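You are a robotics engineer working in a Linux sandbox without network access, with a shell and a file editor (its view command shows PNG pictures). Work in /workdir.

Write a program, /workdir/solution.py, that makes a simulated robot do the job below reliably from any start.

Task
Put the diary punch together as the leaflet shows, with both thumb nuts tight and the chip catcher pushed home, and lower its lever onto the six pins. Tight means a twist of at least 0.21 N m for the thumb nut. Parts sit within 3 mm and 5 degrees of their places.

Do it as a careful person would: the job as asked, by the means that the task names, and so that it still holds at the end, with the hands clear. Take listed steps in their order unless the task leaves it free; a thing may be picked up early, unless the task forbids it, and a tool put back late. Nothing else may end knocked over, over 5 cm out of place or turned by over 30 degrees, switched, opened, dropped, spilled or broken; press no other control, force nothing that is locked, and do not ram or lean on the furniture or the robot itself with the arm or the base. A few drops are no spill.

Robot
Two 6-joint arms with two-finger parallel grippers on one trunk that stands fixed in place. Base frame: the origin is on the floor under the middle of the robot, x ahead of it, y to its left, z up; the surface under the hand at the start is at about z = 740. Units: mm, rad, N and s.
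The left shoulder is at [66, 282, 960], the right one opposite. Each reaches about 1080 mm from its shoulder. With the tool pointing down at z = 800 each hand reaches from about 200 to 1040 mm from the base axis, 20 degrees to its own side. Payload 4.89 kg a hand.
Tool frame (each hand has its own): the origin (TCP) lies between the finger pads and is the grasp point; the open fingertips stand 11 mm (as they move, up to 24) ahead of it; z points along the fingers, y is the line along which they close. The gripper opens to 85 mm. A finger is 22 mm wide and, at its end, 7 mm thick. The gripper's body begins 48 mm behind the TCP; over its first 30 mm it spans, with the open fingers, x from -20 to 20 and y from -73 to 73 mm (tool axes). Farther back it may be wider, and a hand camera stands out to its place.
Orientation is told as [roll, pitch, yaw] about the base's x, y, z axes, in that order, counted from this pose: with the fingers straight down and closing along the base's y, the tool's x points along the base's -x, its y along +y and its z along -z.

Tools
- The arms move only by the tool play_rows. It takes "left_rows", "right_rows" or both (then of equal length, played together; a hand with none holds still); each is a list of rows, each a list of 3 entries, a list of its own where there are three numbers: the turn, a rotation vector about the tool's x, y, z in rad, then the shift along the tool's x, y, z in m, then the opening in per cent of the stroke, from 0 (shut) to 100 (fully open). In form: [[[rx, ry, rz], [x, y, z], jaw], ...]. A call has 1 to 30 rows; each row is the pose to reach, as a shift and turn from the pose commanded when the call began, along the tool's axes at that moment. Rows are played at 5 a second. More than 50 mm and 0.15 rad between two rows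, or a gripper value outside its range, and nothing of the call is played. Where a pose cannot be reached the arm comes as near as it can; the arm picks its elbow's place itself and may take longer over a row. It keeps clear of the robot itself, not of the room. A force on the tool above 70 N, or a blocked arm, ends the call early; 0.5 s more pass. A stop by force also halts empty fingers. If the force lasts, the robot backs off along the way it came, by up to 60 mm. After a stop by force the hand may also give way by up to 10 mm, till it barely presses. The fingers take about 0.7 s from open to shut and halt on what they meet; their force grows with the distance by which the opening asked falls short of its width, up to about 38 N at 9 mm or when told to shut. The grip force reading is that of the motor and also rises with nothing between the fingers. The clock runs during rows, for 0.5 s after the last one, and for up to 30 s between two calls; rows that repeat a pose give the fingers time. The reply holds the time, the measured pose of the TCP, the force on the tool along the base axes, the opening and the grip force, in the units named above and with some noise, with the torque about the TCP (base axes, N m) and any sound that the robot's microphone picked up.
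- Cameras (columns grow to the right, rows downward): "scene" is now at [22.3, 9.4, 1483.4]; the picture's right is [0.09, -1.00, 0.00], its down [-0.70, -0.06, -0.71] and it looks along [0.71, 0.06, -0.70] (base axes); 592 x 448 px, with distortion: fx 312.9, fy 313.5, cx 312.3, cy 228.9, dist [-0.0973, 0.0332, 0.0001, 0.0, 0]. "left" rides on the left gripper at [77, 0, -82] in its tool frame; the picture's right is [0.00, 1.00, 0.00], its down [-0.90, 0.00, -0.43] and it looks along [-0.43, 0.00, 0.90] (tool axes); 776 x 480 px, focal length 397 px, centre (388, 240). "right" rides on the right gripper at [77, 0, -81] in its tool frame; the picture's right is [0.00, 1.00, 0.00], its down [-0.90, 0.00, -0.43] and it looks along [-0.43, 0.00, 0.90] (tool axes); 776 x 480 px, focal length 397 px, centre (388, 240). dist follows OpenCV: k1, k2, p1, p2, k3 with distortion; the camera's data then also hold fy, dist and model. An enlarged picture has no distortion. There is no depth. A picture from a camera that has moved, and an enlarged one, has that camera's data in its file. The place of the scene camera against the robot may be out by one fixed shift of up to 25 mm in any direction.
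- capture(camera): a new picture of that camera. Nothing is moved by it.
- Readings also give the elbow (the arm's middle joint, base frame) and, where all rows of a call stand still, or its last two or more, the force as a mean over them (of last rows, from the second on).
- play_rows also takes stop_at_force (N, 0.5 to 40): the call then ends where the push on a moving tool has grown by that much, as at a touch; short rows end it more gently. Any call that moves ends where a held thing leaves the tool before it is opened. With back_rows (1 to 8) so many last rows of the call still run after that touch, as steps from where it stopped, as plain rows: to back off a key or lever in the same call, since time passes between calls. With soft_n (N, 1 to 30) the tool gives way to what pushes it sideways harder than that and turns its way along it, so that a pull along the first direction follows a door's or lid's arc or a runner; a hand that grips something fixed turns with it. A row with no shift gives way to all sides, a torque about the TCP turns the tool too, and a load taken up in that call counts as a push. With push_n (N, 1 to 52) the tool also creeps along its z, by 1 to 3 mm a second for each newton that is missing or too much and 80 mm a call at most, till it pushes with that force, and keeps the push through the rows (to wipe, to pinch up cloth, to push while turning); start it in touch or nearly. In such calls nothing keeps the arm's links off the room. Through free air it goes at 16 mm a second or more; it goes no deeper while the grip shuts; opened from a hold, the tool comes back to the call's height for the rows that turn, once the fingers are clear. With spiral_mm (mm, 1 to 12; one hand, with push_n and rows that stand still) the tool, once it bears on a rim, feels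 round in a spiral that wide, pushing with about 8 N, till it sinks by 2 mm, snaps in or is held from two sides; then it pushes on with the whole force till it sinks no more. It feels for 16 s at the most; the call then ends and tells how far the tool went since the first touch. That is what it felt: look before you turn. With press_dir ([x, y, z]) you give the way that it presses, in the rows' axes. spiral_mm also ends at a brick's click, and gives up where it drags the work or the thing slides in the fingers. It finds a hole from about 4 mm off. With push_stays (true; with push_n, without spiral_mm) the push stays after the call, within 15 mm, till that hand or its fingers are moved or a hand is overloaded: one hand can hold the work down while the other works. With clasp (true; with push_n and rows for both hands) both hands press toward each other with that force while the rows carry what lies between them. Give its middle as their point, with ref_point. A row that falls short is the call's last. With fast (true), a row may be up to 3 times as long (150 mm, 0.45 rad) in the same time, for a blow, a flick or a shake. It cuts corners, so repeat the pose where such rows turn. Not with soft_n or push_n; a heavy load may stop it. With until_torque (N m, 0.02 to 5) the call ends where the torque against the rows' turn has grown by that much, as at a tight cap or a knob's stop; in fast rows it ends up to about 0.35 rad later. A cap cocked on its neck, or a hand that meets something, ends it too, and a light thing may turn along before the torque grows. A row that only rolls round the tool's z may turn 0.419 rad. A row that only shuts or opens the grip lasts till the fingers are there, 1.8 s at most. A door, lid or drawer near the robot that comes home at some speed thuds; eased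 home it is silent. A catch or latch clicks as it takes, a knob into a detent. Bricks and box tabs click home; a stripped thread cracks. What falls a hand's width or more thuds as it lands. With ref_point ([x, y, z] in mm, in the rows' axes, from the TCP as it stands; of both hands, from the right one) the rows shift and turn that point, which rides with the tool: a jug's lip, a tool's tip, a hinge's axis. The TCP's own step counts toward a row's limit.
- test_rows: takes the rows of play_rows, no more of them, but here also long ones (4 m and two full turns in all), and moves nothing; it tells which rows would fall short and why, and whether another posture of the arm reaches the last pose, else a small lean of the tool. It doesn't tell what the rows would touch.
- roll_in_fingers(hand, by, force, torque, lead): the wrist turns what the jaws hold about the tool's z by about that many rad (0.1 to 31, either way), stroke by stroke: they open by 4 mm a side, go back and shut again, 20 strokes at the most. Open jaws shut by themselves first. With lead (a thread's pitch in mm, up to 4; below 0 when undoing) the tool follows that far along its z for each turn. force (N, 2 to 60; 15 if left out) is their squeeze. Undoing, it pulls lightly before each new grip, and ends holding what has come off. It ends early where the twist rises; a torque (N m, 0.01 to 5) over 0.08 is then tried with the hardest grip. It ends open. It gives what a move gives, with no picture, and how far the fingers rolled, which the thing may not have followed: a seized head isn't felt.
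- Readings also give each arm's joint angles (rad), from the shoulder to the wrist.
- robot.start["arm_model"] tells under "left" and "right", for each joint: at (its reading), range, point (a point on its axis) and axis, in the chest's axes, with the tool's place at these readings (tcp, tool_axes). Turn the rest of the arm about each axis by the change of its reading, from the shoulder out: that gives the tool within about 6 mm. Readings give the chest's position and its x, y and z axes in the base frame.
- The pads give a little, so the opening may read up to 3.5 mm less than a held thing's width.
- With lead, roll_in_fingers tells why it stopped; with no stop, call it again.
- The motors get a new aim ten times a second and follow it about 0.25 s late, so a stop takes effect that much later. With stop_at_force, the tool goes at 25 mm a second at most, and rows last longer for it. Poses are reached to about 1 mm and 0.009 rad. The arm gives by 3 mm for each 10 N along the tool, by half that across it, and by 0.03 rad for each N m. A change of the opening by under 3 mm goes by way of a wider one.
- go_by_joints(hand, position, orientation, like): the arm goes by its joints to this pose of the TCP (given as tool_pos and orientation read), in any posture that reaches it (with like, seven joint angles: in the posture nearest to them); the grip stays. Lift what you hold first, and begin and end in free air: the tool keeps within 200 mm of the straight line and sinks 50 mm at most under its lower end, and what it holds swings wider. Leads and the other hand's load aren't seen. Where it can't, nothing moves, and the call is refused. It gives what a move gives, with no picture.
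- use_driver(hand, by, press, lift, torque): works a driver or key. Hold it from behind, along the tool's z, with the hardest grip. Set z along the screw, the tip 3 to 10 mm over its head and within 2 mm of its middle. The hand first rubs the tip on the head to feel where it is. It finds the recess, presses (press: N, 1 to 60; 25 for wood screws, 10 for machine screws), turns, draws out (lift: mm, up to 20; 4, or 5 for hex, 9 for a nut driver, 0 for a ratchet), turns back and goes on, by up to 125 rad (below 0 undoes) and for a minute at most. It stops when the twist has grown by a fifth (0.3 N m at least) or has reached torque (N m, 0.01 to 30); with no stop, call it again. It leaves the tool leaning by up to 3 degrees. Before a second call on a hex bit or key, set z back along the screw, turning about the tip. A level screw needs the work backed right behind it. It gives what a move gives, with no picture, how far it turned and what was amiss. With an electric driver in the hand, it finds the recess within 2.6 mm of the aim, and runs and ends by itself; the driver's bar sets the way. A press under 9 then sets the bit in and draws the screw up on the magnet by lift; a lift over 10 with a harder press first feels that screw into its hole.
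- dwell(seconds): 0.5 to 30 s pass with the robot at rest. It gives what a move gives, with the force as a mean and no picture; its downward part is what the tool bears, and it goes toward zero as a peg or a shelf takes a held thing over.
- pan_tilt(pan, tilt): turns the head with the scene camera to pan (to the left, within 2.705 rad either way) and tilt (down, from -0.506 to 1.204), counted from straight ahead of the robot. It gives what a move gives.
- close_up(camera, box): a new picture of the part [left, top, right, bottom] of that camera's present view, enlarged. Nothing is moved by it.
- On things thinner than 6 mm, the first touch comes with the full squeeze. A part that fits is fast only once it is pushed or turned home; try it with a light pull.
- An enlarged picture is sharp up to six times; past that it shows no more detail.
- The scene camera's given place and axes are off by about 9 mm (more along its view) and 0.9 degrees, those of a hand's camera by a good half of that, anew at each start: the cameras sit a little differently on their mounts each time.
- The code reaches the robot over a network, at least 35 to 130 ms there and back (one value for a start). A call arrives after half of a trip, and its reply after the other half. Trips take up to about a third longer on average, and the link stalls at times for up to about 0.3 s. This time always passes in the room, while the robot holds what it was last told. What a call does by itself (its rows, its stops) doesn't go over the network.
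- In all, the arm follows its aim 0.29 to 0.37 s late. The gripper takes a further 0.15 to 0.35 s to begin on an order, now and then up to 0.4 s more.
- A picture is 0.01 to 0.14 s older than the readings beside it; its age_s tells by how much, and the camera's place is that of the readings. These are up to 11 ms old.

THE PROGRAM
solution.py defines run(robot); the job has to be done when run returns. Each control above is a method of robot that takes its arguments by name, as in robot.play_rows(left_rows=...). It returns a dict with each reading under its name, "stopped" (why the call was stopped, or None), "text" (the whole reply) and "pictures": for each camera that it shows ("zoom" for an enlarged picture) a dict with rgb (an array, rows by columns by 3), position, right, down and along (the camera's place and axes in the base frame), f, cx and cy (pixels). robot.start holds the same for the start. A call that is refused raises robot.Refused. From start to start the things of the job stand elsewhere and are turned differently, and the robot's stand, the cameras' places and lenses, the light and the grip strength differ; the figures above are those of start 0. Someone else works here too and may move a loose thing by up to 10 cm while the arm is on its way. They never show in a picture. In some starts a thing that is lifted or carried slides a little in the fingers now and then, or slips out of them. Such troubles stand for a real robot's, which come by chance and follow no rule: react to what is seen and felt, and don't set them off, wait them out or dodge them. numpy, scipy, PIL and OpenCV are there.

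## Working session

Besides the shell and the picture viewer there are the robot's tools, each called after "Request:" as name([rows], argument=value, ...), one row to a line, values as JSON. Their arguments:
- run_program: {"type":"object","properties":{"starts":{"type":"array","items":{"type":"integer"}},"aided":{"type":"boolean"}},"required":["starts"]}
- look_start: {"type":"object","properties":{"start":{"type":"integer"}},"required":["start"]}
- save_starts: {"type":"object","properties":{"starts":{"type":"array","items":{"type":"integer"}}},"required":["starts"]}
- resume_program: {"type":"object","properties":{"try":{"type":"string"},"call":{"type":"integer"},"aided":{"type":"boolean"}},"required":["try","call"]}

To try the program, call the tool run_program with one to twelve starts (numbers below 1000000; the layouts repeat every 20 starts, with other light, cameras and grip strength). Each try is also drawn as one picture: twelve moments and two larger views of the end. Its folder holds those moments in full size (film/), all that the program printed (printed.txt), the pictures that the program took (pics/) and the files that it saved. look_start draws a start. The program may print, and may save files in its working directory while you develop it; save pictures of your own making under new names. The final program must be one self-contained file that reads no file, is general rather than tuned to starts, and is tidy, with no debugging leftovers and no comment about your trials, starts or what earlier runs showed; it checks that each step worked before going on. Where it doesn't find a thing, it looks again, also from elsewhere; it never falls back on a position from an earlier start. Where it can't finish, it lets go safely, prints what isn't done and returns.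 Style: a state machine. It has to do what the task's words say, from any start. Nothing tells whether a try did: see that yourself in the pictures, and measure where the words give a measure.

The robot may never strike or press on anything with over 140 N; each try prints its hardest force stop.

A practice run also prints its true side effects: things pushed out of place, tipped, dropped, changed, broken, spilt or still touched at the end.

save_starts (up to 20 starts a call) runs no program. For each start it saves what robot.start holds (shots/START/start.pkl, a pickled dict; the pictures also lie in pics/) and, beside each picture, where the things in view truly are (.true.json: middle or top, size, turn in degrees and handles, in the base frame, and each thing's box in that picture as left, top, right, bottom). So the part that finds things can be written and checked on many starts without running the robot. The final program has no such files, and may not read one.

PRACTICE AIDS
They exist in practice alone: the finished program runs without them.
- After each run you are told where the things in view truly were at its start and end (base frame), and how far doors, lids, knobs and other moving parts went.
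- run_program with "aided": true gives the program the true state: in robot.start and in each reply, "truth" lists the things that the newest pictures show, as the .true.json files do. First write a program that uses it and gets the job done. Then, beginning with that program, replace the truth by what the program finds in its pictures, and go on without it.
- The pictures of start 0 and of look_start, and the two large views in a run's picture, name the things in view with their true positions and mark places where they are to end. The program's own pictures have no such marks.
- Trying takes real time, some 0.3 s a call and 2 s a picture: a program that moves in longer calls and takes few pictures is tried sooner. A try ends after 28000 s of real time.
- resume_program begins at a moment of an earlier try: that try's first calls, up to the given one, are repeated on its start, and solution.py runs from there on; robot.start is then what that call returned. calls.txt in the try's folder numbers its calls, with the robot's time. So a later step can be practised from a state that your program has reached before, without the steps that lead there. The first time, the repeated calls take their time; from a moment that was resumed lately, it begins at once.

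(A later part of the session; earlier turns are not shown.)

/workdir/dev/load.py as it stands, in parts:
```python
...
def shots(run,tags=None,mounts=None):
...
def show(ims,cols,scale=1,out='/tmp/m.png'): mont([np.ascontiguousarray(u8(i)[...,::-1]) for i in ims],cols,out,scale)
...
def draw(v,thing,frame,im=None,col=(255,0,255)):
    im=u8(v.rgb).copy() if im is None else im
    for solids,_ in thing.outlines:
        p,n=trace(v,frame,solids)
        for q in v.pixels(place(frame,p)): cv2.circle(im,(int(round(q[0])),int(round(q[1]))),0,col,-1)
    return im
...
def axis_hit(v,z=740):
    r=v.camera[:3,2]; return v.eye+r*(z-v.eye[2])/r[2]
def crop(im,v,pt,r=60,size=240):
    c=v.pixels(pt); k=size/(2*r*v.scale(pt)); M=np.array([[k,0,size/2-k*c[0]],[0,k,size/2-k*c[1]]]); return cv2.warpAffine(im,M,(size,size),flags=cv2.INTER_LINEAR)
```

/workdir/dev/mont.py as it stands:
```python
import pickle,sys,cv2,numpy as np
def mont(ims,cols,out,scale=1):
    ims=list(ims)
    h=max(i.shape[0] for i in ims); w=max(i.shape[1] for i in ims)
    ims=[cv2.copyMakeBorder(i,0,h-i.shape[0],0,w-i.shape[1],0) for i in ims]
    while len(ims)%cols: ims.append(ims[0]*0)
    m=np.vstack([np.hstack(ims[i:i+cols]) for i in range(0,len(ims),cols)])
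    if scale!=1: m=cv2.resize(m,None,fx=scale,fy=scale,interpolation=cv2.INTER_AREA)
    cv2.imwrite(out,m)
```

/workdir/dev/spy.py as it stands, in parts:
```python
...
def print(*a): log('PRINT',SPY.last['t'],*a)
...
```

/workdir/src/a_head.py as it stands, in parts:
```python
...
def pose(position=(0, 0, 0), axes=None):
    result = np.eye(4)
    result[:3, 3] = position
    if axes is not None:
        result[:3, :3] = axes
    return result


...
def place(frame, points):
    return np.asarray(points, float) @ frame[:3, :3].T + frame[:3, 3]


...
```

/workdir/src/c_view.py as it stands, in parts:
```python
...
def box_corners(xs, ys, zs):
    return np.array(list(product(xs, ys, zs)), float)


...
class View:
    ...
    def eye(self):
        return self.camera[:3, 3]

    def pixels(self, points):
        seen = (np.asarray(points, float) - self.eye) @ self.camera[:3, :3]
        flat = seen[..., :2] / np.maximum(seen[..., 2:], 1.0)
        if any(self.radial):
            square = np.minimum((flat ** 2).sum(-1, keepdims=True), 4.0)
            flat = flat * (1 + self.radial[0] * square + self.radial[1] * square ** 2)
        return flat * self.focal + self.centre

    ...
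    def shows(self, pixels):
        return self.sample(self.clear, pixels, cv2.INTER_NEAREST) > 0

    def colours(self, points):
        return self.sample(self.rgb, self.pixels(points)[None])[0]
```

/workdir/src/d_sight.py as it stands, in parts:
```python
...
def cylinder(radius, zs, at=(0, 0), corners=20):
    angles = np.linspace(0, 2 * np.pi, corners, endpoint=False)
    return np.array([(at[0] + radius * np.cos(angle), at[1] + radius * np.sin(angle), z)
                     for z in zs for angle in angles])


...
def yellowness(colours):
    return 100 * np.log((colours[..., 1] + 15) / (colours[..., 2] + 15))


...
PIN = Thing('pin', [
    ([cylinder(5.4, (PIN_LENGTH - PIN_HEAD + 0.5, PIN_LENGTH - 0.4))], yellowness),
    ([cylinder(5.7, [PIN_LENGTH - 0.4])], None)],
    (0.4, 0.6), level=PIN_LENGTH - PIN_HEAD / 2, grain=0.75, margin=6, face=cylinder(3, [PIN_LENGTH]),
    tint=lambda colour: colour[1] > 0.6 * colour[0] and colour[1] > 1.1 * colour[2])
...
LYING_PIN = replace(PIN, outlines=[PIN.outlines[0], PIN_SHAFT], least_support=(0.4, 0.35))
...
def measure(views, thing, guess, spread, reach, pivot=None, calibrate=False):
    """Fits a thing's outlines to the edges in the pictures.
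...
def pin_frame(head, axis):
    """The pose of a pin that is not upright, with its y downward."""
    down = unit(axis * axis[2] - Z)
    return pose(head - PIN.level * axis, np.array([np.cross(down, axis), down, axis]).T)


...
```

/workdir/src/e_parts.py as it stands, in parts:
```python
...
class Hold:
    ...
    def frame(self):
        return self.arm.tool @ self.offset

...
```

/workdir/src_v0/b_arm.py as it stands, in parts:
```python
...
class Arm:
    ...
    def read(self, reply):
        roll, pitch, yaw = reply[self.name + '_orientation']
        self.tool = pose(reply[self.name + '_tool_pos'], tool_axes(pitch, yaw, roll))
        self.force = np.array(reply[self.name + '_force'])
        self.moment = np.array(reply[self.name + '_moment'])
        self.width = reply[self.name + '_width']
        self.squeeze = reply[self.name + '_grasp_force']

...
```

Request:
run_program(starts=[0,1,2,3,4,5], aided=true)

```text
start 0: the program ran to its end; ended at 188 s after 89 calls; force stops 0; side effects: none; picture: runs/022_start0/film.png
truly, at the start (base frame, mm): chip catcher middle [644.0, 289.0, 750.0], turned -89.0 degrees; die plate middle [890.0, 290.0, 756.0], turned -90.0 degrees; pin guide middle [807.0, 318.0, 750.0], turned -93.0 degrees; punch pin middle [810.0, -130.0, 768.0], turned -90.0 degrees; punch pin middle [810.0, -170.0, 768.0], turned -90.0 degrees; punch pin middle [810.0, -210.0, 768.0], turned -90.0 degrees; punch pin middle [860.0, -130.0, 768.0], turned -90.0 degrees; punch pin middle [860.0, -170.0, 768.0], turned -90.0 degrees; punch pin middle [860.0, -210.0, 768.0], turned -90.0 degrees; thumb nut middle [725.0, -141.0, 749.0], turned -58.0 degrees; thumb nut middle [635.0, -128.0, 749.0], turned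 -127.0 degrees
truly, at the end (base frame, mm): chip catcher middle [644.0, 289.0, 750.0], turned -89.0 degrees; die plate middle [890.0, 290.0, 756.0], turned -90.0 degrees; pin guide middle [807.0, 318.0, 750.0], turned -93.0 degrees; punch pin middle [810.0, -97.0, 763.0], turned -88.0 degrees; punch pin middle [808.0, -154.0, 782.0], turned -87.0 degrees; punch pin middle [810.0, -210.0, 768.0], turned -90.0 degrees; punch pin middle [848.0, -74.0, 746.0], turned 179.0 degrees; punch pin middle [861.0, -169.0, 769.0], turned -90.0 degrees; punch pin middle [851.0, -178.0, 765.0], turned -103.0 degrees; thumb nut middle [725.0, -141.0, 749.0], turned -58.0 degrees; thumb nut middle [635.0, -128.0, 749.0], turned -127.0 degrees; leaflet middle [1046.0, -256.0, 873.0], turned -97.0 degrees; diary punch lever middle [940.0, 50.0, 927.0], turned to 125.0 degrees (shut 0.0, open 125.0)
truly, parts that move: diary punch lever turns from 0 (shut) to 125 (open) degrees: 125 at the start, 125 to 125 on the way, 125 at the end

start 1: the program ran to its end; ended at 160 s after 77 calls; force stops 0; side effects: none; picture: runs/022_start1/film.png
truly, at the start (base frame, mm): chip catcher middle [699.0, 257.0, 750.0], turned -73.0 degrees; die plate middle [890.0, 290.0, 756.0], turned -90.0 degrees; pin guide middle [810.0, 327.0, 750.0], turned -85.0 degrees; punch pin middle [810.0, -130.0, 768.0], turned -90.0 degrees; punch pin middle [810.0, -170.0, 768.0], turned -90.0 degrees; punch pin middle [810.0, -210.0, 768.0], turned -90.0 degrees; punch pin middle [860.0, -130.0, 768.0], turned -90.0 degrees; punch pin middle [860.0, -170.0, 768.0], turned -90.0 degrees; punch pin middle [860.0, -210.0, 768.0], turned -90.0 degrees; thumb nut middle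 [654.0, -43.0, 749.0], turned -72.0 degrees; thumb nut middle [711.0, -109.0, 749.0], turned -125.0 degrees; diary punch lever middle [940.0, 50.0, 927.0], turned to 125.0 degrees (shut 0.0, open 125.0)
truly, at the end (base frame, mm): chip catcher middle [699.0, 257.0, 750.0], turned -73.0 degrees; die plate middle [890.0, 290.0, 756.0], turned -90.0 degrees; pin guide middle [810.0, 327.0, 750.0], turned -85.0 degrees; punch pin middle [802.0, -91.0, 763.0], turned -85.0 degrees; punch pin middle [810.0, -170.0, 768.0], turned -90.0 degrees; punch pin middle [810.0, -210.0, 768.0], turned -90.0 degrees; punch pin middle [845.0, -102.0, 763.0], turned -93.0 degrees; punch pin middle [856.0, -144.0, 782.0], turned -88.0 degrees; punch pin middle [856.0, -201.0, 782.0], turned -91.0 degrees; thumb nut middle [654.0, -43.0, 749.0], turned -72.0 degrees; thumb nut middle [711.0, -109.0, 749.0], turned -125.0 degrees
truly, parts that move: diary punch lever turns from 0 (shut) to 125 (open) degrees: 125 at the start, 125 to 125 on the way, 125 at the end

start 2: the program ran to its end; ended at 191 s after 90 calls; force stops 0; side effects: none; picture: runs/022_start2/film.png
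truly, at the start (base frame, mm): chip catcher middle [705.0, 292.0, 750.0], turned -61.0 degrees; die plate middle [890.0, 290.0, 756.0], turned -90.0 degrees; pin guide middle [817.0, 294.0, 750.0], turned -87.0 degrees; punch pin middle [810.0, -130.0, 768.0], turned -90.0 degrees; punch pin middle [810.0, -170.0, 768.0], turned -90.0 degrees; punch pin middle [810.0, -210.0, 768.0], turned -90.0 degrees; punch pin middle [860.0, -130.0, 768.0], turned -90.0 degrees; punch pin middle [860.0, -170.0, 768.0], turned -90.0 degrees; punch pin middle [860.0, -210.0, 768.0], turned -90.0 degrees; thumb nut middle [732.0, -145.0, 749.0], turned -80.0 degrees; thumb nut middle [791.0, -255.0, 749.0], turned -90.0 degrees; diary punch lever middle [940.0, 50.0, 927.0], turned to 125.0 degrees (shut 0.0, open 125.0)
truly, at the end (base frame, mm): chip catcher middle [705.0, 292.0, 750.0], turned -61.0 degrees; die plate middle [890.0, 290.0, 756.0], turned -90.0 degrees; pin guide middle [817.0, 294.0, 750.0], turned -87.0 degrees; punch pin middle [810.0, -130.0, 768.0], turned -90.0 degrees; punch pin middle [807.0, -147.0, 782.0], turned -90.0 degrees; punch pin middle [810.0, -210.0, 768.0], turned -90.0 degrees; punch pin middle [858.0, -115.0, 782.0], turned -90.0 degrees; punch pin middle [858.0, -162.0, 765.0], turned -154.0 degrees; punch pin middle [926.0, -214.0, 746.0], turned 75.0 degrees; thumb nut middle [732.0, -145.0, 749.0], turned -80.0 degrees; thumb nut middle [791.0, -255.0, 749.0], turned -90.0 degrees; leaflet middle [1055.0, -240.0, 873.0], turned -86.0 degrees; diary punch lever middle [940.0, 50.0, 927.0], turned to 125.0 degrees (shut 0.0, open 125.0)
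truly, parts that move: diary punch lever turns from 0 (shut) to 125 (open) degrees: 125 at the start, 125 to 125 on the way, 125 at the end

start 3: the program ran to its end; ended at 205 s after 95 calls; force stops 0; side effects: none; picture: runs/022_start3/film.png
truly, at the start (base frame, mm): chip catcher middle [638.0, 232.0, 750.0], turned -98.0 degrees; die plate middle [888.0, 285.0, 756.0], turned -92.0 degrees; pin guide middle [803.0, 333.0, 750.0], turned -103.0 degrees; punch pin middle [810.0, -130.0, 768.0], turned -90.0 degrees; punch pin middle [810.0, -170.0, 768.0], turned -90.0 degrees; punch pin middle [810.0, -210.0, 768.0], turned -90.0 degrees; punch pin middle [860.0, -130.0, 768.0], turned -90.0 degrees; punch pin middle [860.0, -170.0, 768.0], turned -90.0 degrees; punch pin middle [860.0, -210.0, 768.0], turned -90.0 degrees; thumb nut middle [664.0, -128.0, 749.0], turned -91.0 degrees; thumb nut middle [788.0, -261.0, 749.0], turned -58.0 degrees; diary punch lever middle [940.0, 50.0, 927.0], turned to 125.0 degrees (shut 0.0, open 125.0)
truly, at the end (base frame, mm): chip catcher middle [638.0, 232.0, 750.0], turned -98.0 degrees; die plate middle [888.0, 285.0, 756.0], turned -92.0 degrees; pin guide middle [803.0, 333.0, 750.0], turned -103.0 degrees; punch pin middle [777.0, -57.0, 746.0], turned 87.0 degrees; punch pin middle [799.0, -161.0, 764.0], turned 49.0 degrees; punch pin middle [839.0, -139.0, 765.0], turned -46.0 degrees; punch pin middle [860.0, -130.0, 768.0], turned -90.0 degrees; punch pin middle [860.0, -170.0, 768.0], turned -90.0 degrees; punch pin middle [858.0, -187.0, 782.0], turned -91.0 degrees; thumb nut middle [664.0, -128.0, 749.0], turned -91.0 degrees; thumb nut middle [788.0, -261.0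, 749.0], turned -58.0 degrees; diary punch lever middle [940.0, 50.0, 927.0], turned to 125.0 degrees (shut 0.0, open 125.0); leaflet middle [1034.0, -356.0, 873.0], turned -88.0 degrees
truly, parts that move: diary punch lever turns from 0 (shut) to 125 (open) degrees: 125 at the start, 125 to 125 on the way, 125 at the end

start 4: the program ran to its end; ended at 176 s after 83 calls; force stops 0; side effects: none; picture: runs/022_start4/film.png
truly, at the start (base frame, mm): chip catcher middle [677.0, 234.0, 750.0], turned -93.0 degrees; die plate middle [890.0, 290.0, 756.0], turned -90.0 degrees; pin guide middle [817.0, 302.0, 750.0], turned -78.0 degrees; punch pin middle [810.0, -130.0, 768.0], turned -90.0 degrees; punch pin middle [810.0, -170.0, 768.0], turned -90.0 degrees; punch pin middle [810.0, -210.0, 768.0], turned -90.0 degrees; punch pin middle [860.0, -130.0, 768.0], turned -90.0 degrees; punch pin middle [860.0, -170.0, 768.0], turned -90.0 degrees; punch pin middle [860.0, -210.0, 768.0], turned -90.0 degrees; thumb nut middle [622.0, -110.0, 749.0], turned -83.0 degrees; thumb nut middle [662.0, -169.0, 749.0], turned -123.0 degrees
truly, at the end (base frame, mm): chip catcher middle [677.0, 234.0, 750.0], turned -93.0 degrees; die plate middle [890.0, 290.0, 756.0], turned -90.0 degrees; pin guide middle [817.0, 302.0, 750.0], turned -78.0 degrees; punch pin middle [823.0, -58.0, 746.0], turned 92.0 degrees; punch pin middle [797.0, -136.0, 782.0], turned -91.0 degrees; punch pin middle [806.0, -202.0, 782.0], turned -90.0 degrees; punch pin middle [860.0, -130.0, 768.0], turned -90.0 degrees; punch pin middle [841.0, -158.0, 782.0], turned -89.0 degrees; punch pin middle [860.0, -210.0, 768.0], turned -90.0 degrees; thumb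 nut middle [622.0, -110.0, 749.0], turned -83.0 degrees; thumb nut middle [662.0, -169.0, 749.0], turned -123.0 degrees; diary punch lever middle [940.0, 50.0, 927.0], turned to 125.0 degrees (shut 0.0, open 125.0); leaflet middle [1019.0, -298.0, 873.0], turned -91.0 degrees
truly, parts that move: diary punch lever turns from 0 (shut) to 125 (open) degrees: 125 at the start, 125 to 125 on the way, 125 at the end

start 5: the program ran to its end; ended at 206 s after 95 calls; force stops 0; side effects: none; picture: runs/022_start5/film.png
truly, at the start (base frame, mm): chip catcher middle [677.0, 245.0, 750.0], turned -86.0 degrees; die plate middle [890.0, 290.0, 756.0], turned -90.0 degrees; pin guide middle [808.0, 337.0, 750.0], turned -86.0 degrees; punch pin middle [810.0, -130.0, 768.0], turned -90.0 degrees; punch pin middle [810.0, -170.0, 768.0], turned -90.0 degrees; punch pin middle [810.0, -210.0, 768.0], turned -90.0 degrees; punch pin middle [860.0, -130.0, 768.0], turned -90.0 degrees; punch pin middle [860.0, -170.0, 768.0], turned -90.0 degrees; punch pin middle [860.0, -210.0, 768.0], turned -90.0 degrees; thumb nut middle [644.0, -25.0, 749.0], turned -123.0 degrees; thumb nut middle [646.0, -184.0, 749.0], turned -97.0 degrees
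truly, at the end (base frame, mm): chip catcher middle [677.0, 245.0, 750.0], turned -86.0 degrees; die plate middle [890.0, 290.0, 756.0], turned -90.0 degrees; pin guide middle [808.0, 337.0, 750.0], turned -86.0 degrees; punch pin middle [807.0, -84.0, 746.0], turned -28.0 degrees; punch pin middle [823.0, -161.0, 765.0], turned -91.0 degrees; punch pin middle [810.0, -210.0, 768.0], turned -90.0 degrees; punch pin middle [940.0, -139.0, 746.0], turned -100.0 degrees; punch pin middle [860.0, -170.0, 768.0], turned -90.0 degrees; punch pin middle [846.0, -203.0, 782.0], turned -91.0 degrees; thumb nut middle [644.0, -25.0, 749.0], turned -123.0 degrees; thumb nut middle [646.0, -184.0, 749.0], turned -97.0 degrees; leaflet middle [1083.0, -153.0, 873.0], turned -91.0 degrees; diary punch lever middle [940.0, 50.0, 927.0], turned to 125.0 degrees (shut 0.0, open 125.0)
truly, parts that move: diary punch lever turns from 0 (shut) to 125 (open) degrees: 125 at the start, 125 to 125 on the way, 125 at the end
```

```bash
cd /workdir; for s in 0 1 2 3 4 5; do cp -r runs/022_start$s data/; echo == $s; grep -E "PIN \{|measure_pin \[|setback|CRASH|SLIP" runs/022_start$s/log.txt | sed -E "s/'(name|size|box|handles)[^']*': [^:]*, '/'/g" | cut -c1-230; done
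```

```text
== 0
PIN {'centre': [810.0, -97.0, 763.0], 'yaw': -88.0, 'tilt': 0, 'foot_top_z': [740.0, 787.0]}
PIN {'centre': [808.0, -154.0, 782.0], 'yaw': -87.0, 'tilt': 0, 'foot_top_z': [759.0, 806.0]}
PIN {'centre': [810.0, -210.0, 768.0], 'yaw': -90.0, 'tilt': 0, 'foot_top_z': [745.0, 792.0]}
PIN {'centre': [848.0, -74.0, 746.0], 'yaw': 179.0, 'tilt': 88, 'foot_top_z': [736.0, 755.0]}
   167.4 measure_pin [837.2 -72.7 758. ] None [([810.0, -97.0, 763.0], -88.0, 0), ([808.0, -154.0, 782.0], -87.0, 0), ([810.0, -210.0, 768.0], -90.0, 0), ([848.0, -74.0, 746.0], 179.0, 88), ([861.0, -169.0, 769.0], -90.0, 4), ([85
PIN {'centre': [861.0, -169.0, 769.0], 'yaw': -90.0, 'tilt': 4, 'foot_top_z': [745.0, 793.0]}
PIN {'centre': [851.0, -178.0, 765.0], 'yaw': -103.0, 'tilt': 88, 'foot_top_z': [757.0, 772.0]}
   187.9 measure_pin [ 846.2 -190.6  758.3] (array([ 852.6, -173.3,  772.4]), [0.52, 0.25, 0.82]) [([810.0, -97.0, 763.0], -88.0, 0), ([808.0, -154.0, 782.0], -87.0, 0), ([810.0, -210.0, 768.0], -90.0, 0), ([848.0, -74.0, 746.0], 
== 1
PIN {'centre': [802.0, -91.0, 763.0], 'yaw': -85.0, 'tilt': 0, 'foot_top_z': [740.0, 787.0]}
PIN {'centre': [810.0, -170.0, 768.0], 'yaw': -90.0, 'tilt': 0, 'foot_top_z': [745.0, 792.0]}
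PIN {'centre': [810.0, -210.0, 768.0], 'yaw': -90.0, 'tilt': 0, 'foot_top_z': [745.0, 792.0]}
PIN {'centre': [845.0, -102.0, 763.0], 'yaw': -93.0, 'tilt': 0, 'foot_top_z': [740.0, 787.0]}
PIN {'centre': [856.0, -144.0, 782.0], 'yaw': -88.0, 'tilt': 0, 'foot_top_z': [759.0, 806.0]}
PIN {'centre': [856.0, -201.0, 782.0], 'yaw': -91.0, 'tilt': 0, 'foot_top_z': [759.0, 806.0]}
== 2
PIN {'centre': [810.0, -130.0, 768.0], 'yaw': -90.0, 'tilt': 0, 'foot_top_z': [745.0, 792.0]}
PIN {'centre': [807.0, -147.0, 782.0], 'yaw': -90.0, 'tilt': 0, 'foot_top_z': [759.0, 806.0]}
PIN {'centre': [810.0, -210.0, 768.0], 'yaw': -90.0, 'tilt': 0, 'foot_top_z': [745.0, 792.0]}
PIN {'centre': [858.0, -115.0, 782.0], 'yaw': -90.0, 'tilt': 0, 'foot_top_z': [759.0, 806.0]}
PIN {'centre': [858.0, -162.0, 765.0], 'yaw': -154.0, 'tilt': 88, 'foot_top_z': [756.0, 773.0]}
   169.4 measure_pin [ 860.4 -159.9  753.2] (array([ 858.3, -163.3,  764. ]), [0.31, -0.95, 0.06]) [([810.0, -130.0, 768.0], -90.0, 0), ([807.0, -147.0, 782.0], -90.0, 0), ([810.0, -210.0, 768.0], -90.0, 0), ([858.0, -115.0, 782.0
PIN {'centre': [926.0, -214.0, 746.0], 'yaw': 75.0, 'tilt': 88, 'foot_top_z': [737.0, 755.0]}
   191.0 measure_pin [ 930.3 -210.6  739.3] (array([ 925.5, -213.7,  744.5]), [-0.95, 0.32, 0.04]) [([810.0, -130.0, 768.0], -90.0, 0), ([807.0, -147.0, 782.0], -90.0, 0), ([810.0, -210.0, 768.0], -90.0, 0), ([858.0, -115.0, 782.0
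== 3
PIN {'centre': [777.0, -57.0, 746.0], 'yaw': 87.0, 'tilt': 88, 'foot_top_z': [737.0, 754.0]}
   165.8 measure_pin [766.6 -55.6 748.8] (array([779.1, -56.4, 741. ]), [0.97, -0.09, 0.23]) [([777.0, -57.0, 746.0], 87.0, 88), ([799.0, -161.0, 764.0], 49.0, 89), ([839.0, -139.0, 765.0], -46.0, 88), ([860.0, -130.0, 768.0], -90
PIN {'centre': [799.0, -161.0, 764.0], 'yaw': 49.0, 'tilt': 89, 'foot_top_z': [757.0, 772.0]}
   185.6 measure_pin [ 797.2 -172.1  755.1] (array([ 839. , -139.4,  763.7]), [-0.7, -0.71, 0.04]) [([777.0, -57.0, 746.0], 87.0, 88), ([799.0, -161.0, 764.0], 49.0, 89), ([839.0, -139.0, 765.0], -46.0, 88), ([860.0, -130.0, 768.0
PIN {'centre': [839.0, -139.0, 765.0], 'yaw': -46.0, 'tilt': 88, 'foot_top_z': [755.0, 774.0]}
   205.2 measure_pin [ 840.2 -142.5  784.1] (array([ 838.7, -138.9,  763.1]), [-0.7, -0.71, 0.03]) [([777.0, -57.0, 746.0], 87.0, 88), ([799.0, -161.0, 764.0], 49.0, 89), ([839.0, -139.0, 765.0], -46.0, 88), ([860.0, -130.0, 768.0
PIN {'centre': [860.0, -130.0, 768.0], 'yaw': -90.0, 'tilt': 0, 'foot_top_z': [745.0, 792.0]}
PIN {'centre': [860.0, -170.0, 768.0], 'yaw': -90.0, 'tilt': 0, 'foot_top_z': [745.0, 792.0]}
PIN {'centre': [858.0, -187.0, 782.0], 'yaw': -91.0, 'tilt': 0, 'foot_top_z': [759.0, 806.0]}
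== 4
PIN {'centre': [823.0, -58.0, 746.0], 'yaw': 92.0, 'tilt': 88, 'foot_top_z': [737.0, 754.0]}
   175.5 measure_pin [837.2 -48.7 745.2] (array([824.5, -58.1, 742.6]), [0.98, -0.01, 0.22]) [([823.0, -58.0, 746.0], 92.0, 88), ([797.0, -136.0, 782.0], -91.0, 0), ([806.0, -202.0, 782.0], -90.0, 0), ([860.0, -130.0, 768.0], -90.
PIN {'centre': [797.0, -136.0, 782.0], 'yaw': -91.0, 'tilt': 0, 'foot_top_z': [759.0, 806.0]}
PIN {'centre': [806.0, -202.0, 782.0], 'yaw': -90.0, 'tilt': 0, 'foot_top_z': [759.0, 806.0]}
PIN {'centre': [860.0, -130.0, 768.0], 'yaw': -90.0, 'tilt': 0, 'foot_top_z': [745.0, 792.0]}
PIN {'centre': [841.0, -158.0, 782.0], 'yaw': -89.0, 'tilt': 0, 'foot_top_z': [759.0, 806.0]}
PIN {'centre': [860.0, -210.0, 768.0], 'yaw': -90.0, 'tilt': 0, 'foot_top_z': [745.0, 792.0]}
== 5
PIN {'centre': [807.0, -84.0, 746.0], 'yaw': -28.0, 'tilt': 88, 'foot_top_z': [737.0, 754.0]}
   166.3 measure_pin [800.4 -77.6 748.2] (array([805.1, -83.1, 750.6]), [0.42, 0.88, -0.22]) [([807.0, -84.0, 746.0], -28.0, 88), ([823.0, -161.0, 765.0], -91.0, 88), ([810.0, -210.0, 768.0], -90.0, 0), ([940.0, -139.0, 746.0], -1
PIN {'centre': [823.0, -161.0, 765.0], 'yaw': -91.0, 'tilt': 88, 'foot_top_z': [757.0, 772.0]}
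   185.9 measure_pin [ 815.3 -158.6  751.5] (array([ 825. , -159.3,  760.3]), [0.95, -0.11, 0.29]) [([807.0, -84.0, 746.0], -28.0, 88), ([823.0, -161.0, 765.0], -91.0, 88), ([810.0, -210.0, 768.0], -90.0, 0), ([940.0, -139.0, 746.
PIN {'centre': [810.0, -210.0, 768.0], 'yaw': -90.0, 'tilt': 0, 'foot_top_z': [745.0, 792.0]}
PIN {'centre': [940.0, -139.0, 746.0], 'yaw': -100.0, 'tilt': 88, 'foot_top_z': [738.0, 753.0]}
   206.1 measure_pin [ 936.  -155.9  741. ] (array([ 939.8, -139. ,  746.5]), [-0.98, 0.17, 0.04]) [([807.0, -84.0, 746.0], -28.0, 88), ([823.0, -161.0, 765.0], -91.0, 88), ([810.0, -210.0, 768.0], -90.0, 0), ([940.0, -139.0, 746.
PIN {'centre': [860.0, -170.0, 768.0], 'yaw': -90.0, 'tilt': 0, 'foot_top_z': [745.0, 792.0]}
PIN {'centre': [846.0, -203.0, 782.0], 'yaw': -91.0, 'tilt': 0, 'foot_top_z': [759.0, 806.0]}
```

```bash
cd /workdir; cat > /tmp/a.py <<'EOF'
exec(open('/workdir/dev/load.py').read())
ims=[]
for r in ['022_start0','022_start3','022_start5']:
    vs=shots(r,['STRAY_PIN measure_pin'])
    for v in vs[:3]: ims.append(v.rgb)
show(ims,3,0.62)
EOF
python3 /tmp/a.py
```

```text
(no output)
```

View /tmp/m.png

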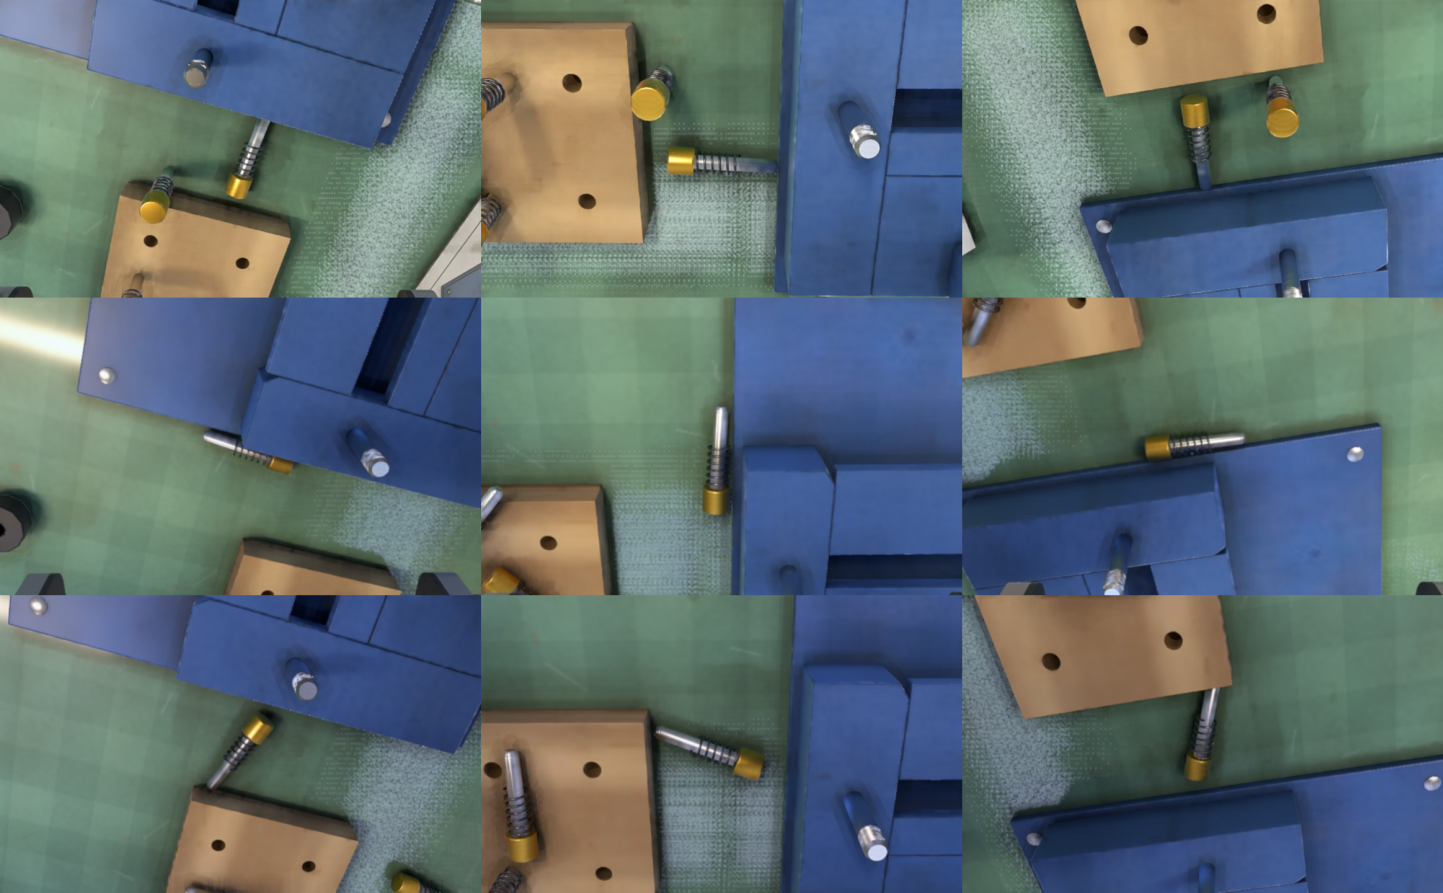

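```bash
cd /workdir; cat > dev/t_pin.py <<'EOF'
exec(open('/workdir/dev/load.py').read())
def true_pin(t):
    c=np.array(t['centre']); y=np.radians(t['yaw']-90); k=np.radians(t['tilt'])
    a=np.array([np.cos(y)*np.sin(k),np.sin(y)*np.sin(k),np.cos(k)])
    c=c+[0,0,0.4]
    return pin_frame(c+a*(PIN.level-23.5),a) if t['tilt']>5 else pose(c-23.5*Z)
def true_pins(v): return [true_pin(t) for t in v.truth if t['name']=='punch pin']
def triples(runs):
    for r in runs:
        vs=shots(r,['STRAY_PIN measure_pin'])
        for i in range(0,len(vs)-2,3): yield vs[i:i+3]
EOF
cat > /tmp/a.py <<'EOF'
exec(open('/workdir/dev/t_pin.py').read())
ims=[]
for vs in triples(['022_start%d'%i for i in range(6)]):
    mid=axis_hit(vs[1],750)
    c=vs[1].eye+ (lambda r:r*(760-vs[1].eye[2])/r[2])(vs[1].camera[:3,:3]@np.append((np.array([388,240])-vs[1].centre)/vs[1].focal,1))
    F=min([f for f in true_pins(vs[1]) if f[2,2]<0.9],key=lambda f:np.linalg.norm(place(f,23*Z)-c))
    s=measure(vs,LYING_PIN,F,(3,3,4,.15,.15,.15),2,pose(place(F,41*Z)))
    cols=[np.median(v.colours(place(F,cylinder(2,(38,41,44)))),0) for v in vs]
    print(vs[0].run,np.round(s.support,2),place(s.frame,23.5*Z)-place(F,23.5*Z),s.frame[:3,2]-F[:3,2],[c.round().tolist() for c in cols],[round(float(yellowness(c))) for c in cols])
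    for v in vs: ims.append(crop(draw(v,LYING_PIN,s.frame),v,place(F,23.5*Z),32,200))
show(ims[:24],6,1.2)
EOF
python3 /tmp/a.py
```

```text
022_start0 [0.17 0.42] [ 0.02 -0.02  2.38] [ 0.03 -0.   -0.03] [[102.0, 111.0, 130.0], [60.0, 78.0, 97.0], [43.0, 61.0, 88.0]] [-14, -19, -30]
022_start0 [0.   0.49] [0.11 0.42 0.84] [ 0.01  0.04 -0.06] [[158.0, 151.0, 149.0], [176.0, 177.0, 170.0], [191.0, 190.0, 195.0]] [1, 4, -2]
022_start2 [0.   0.47] [-0.05 -0.62 -1.18] [-0.04 -0.02 -0.09] [[132.0, 103.0, 79.0], [118.0, 111.0, 106.0], [112.0, 98.0, 94.0]] [23, 5, 4]
022_start2 [0.   0.44] [0.32 0.33 0.46] [-0.   -0.01 -0.02] [[126.0, 124.0, 117.0], [119.0, 114.0, 106.0], [140.0, 137.0, 136.0]] [5, 6, 1]
022_start3 [0.57 0.56] [ 1.16  0.31 -2.05] [-0.   -0.02  0.02] [[114.0, 86.0, 38.0], [159.0, 127.0, 49.0], [150.0, 111.0, 37.0]] [65, 80, 88]
022_start3 [0.82 0.65] [ 1.01 -0.67 -0.72] [-0.01 -0.01 -0.  ] [[154.0, 123.0, 46.0], [157.0, 120.0, 45.0], [171.0, 127.0, 39.0]] [81, 82, 96]
022_start3 [0.9  0.58] [-0.26  0.05 -2.06] [ 0.02 -0.02 -0.01] [[189.0, 146.0, 54.0], [147.0, 116.0, 42.0], [150.0, 120.0, 46.0]] [84, 84, 80]
022_start4 [0.63 0.5 ] [0.87 0.31 0.32] [ 0.   -0.07 -0.03] [[71.0, 84.0, 79.0], [104.0, 82.0, 29.0], [128.0, 93.0, 27.0]] [6, 80, 95]
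022_start5 [0.   0.38] [-0.24  0.59  0.6 ] [-0.03  0.01 -0.07] [[101.0, 108.0, 113.0], [111.0, 111.0, 117.0], [98.0, 103.0, 114.0]] [-4, -4, -10]
022_start5 [0.01 0.44] [ 0.65 -0.93  0.04] [ 0.   -0.07 -0.08] [[131.0, 125.0, 139.0], [114.0, 112.0, 128.0], [130.0, 125.0, 137.0]] [-10, -12, -8]
022_start5 [0.91 0.63] [-0.2  -0.01  0.09] [-0. -0.  0.] [[129.0, 98.0, 38.0], [140.0, 108.0, 41.0], [162.0, 119.0, 37.0]] [76, 79, 94]
```

View /tmp/m.png

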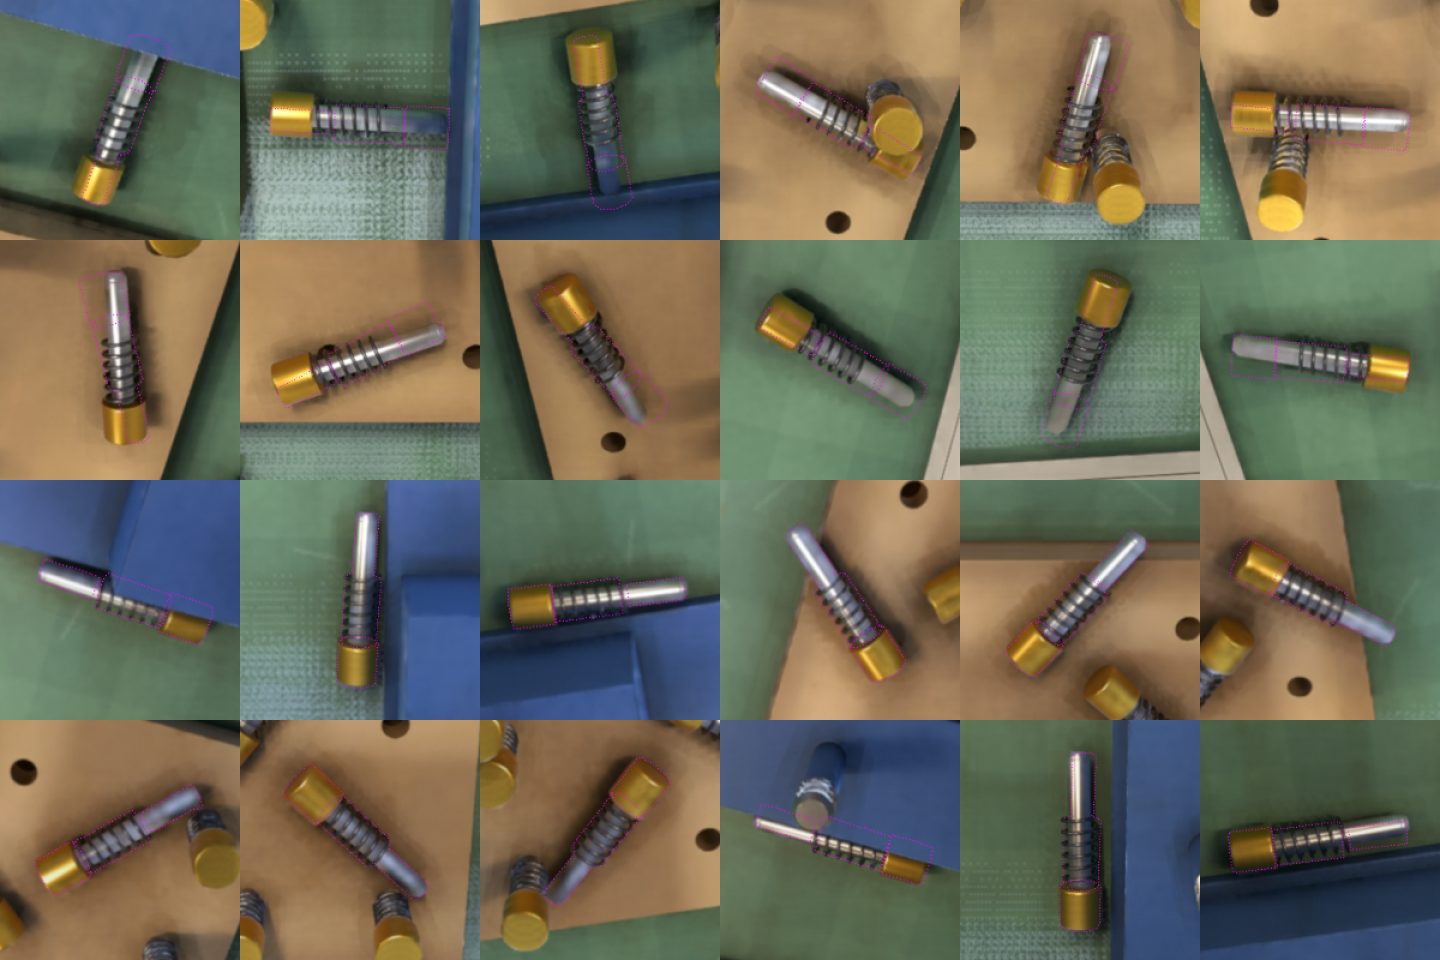

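```bash
cd /workdir; cat > /tmp/a.py <<'EOF'
exec(open('/workdir/dev/t_pin.py').read())
ims=[]
for r in RUNS:
    vs=[v for v in shots(r,['PINS','FIND_PUNCH overview','STRAY_PIN']) if any(k in v.tag for k in('survey','overview','measure_pin'))]
    if not vs: vs=shots(r,['PINS'])[:1]
    W=[];H=[];T=[]
    for v in vs[:8]:
        pts=box_corners(np.arange(795,880,3),np.arange(-228,-110,3),[759]); px=v.pixels(pts); ok=v.shows(px[None])[0]
        if ok.sum()>100: W+=list(yellowness(v.colours(pts))[ok])
        T.append(np.median(v.rgb[v.clear>0],0))
        for F in true_pins(v):
            if F[2,2]>.9:
                p=place(F,cylinder(3,(42,)))
                if v.shows(v.pixels(p)[None]).all(): H.append(np.median(yellowness(v.colours(p))))
    if W: print(os.path.basename(r),'wood',np.percentile(W,[10,50,80,90]).round(),'heads',np.percentile(H,[0,20,50,100]).round() if H else '', np.median(T,0).round())
for vs in list(triples(['022_start%d'%i for i in range(6)]))[1:10:2]:
    for v in vs: 
        y=yellowness(v.rgb); ims.append(np.dstack([(y>55)*255,(y>65)*255,np.clip(y*2,0,255)]))
show(ims,3,0.45)
EOF
python3 /tmp/a.py
```

```text
020_start16 wood [27. 30. 32. 79.] heads [90. 90. 91. 91.] [121. 114.  83.]
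020_start17 wood [29. 33. 34. 35.] heads [74. 79. 82. 87.] [102. 128. 106.]
021_start23 wood [29. 32. 33. 34.] heads [73. 77. 81. 90.] [102. 118. 101.]
021_start26 wood [27. 30. 31. 32.] heads [65. 68. 72. 90.] [104. 130. 111.]
022_start0 wood [30. 33. 35. 37.] heads [82. 86. 88. 98.] [116. 141. 125.]
022_start1 wood [30. 33. 35. 38.] heads [81. 84. 87. 94.] [118. 136. 124.]
022_start2 wood [30. 34. 36. 38.] heads [ 85.  88.  89. 104.] [106. 126. 109.]
022_start3 wood [27. 33. 36. 40.] heads [69. 75. 76. 86.] [112. 131. 121.]
022_start4 wood [31. 35. 37. 41.] heads [80. 82. 84. 99.] [ 96. 116.  98.]
022_start5 wood [21. 26. 27. 30.] heads [72. 75. 76. 94.] [ 93. 115. 111.]
```

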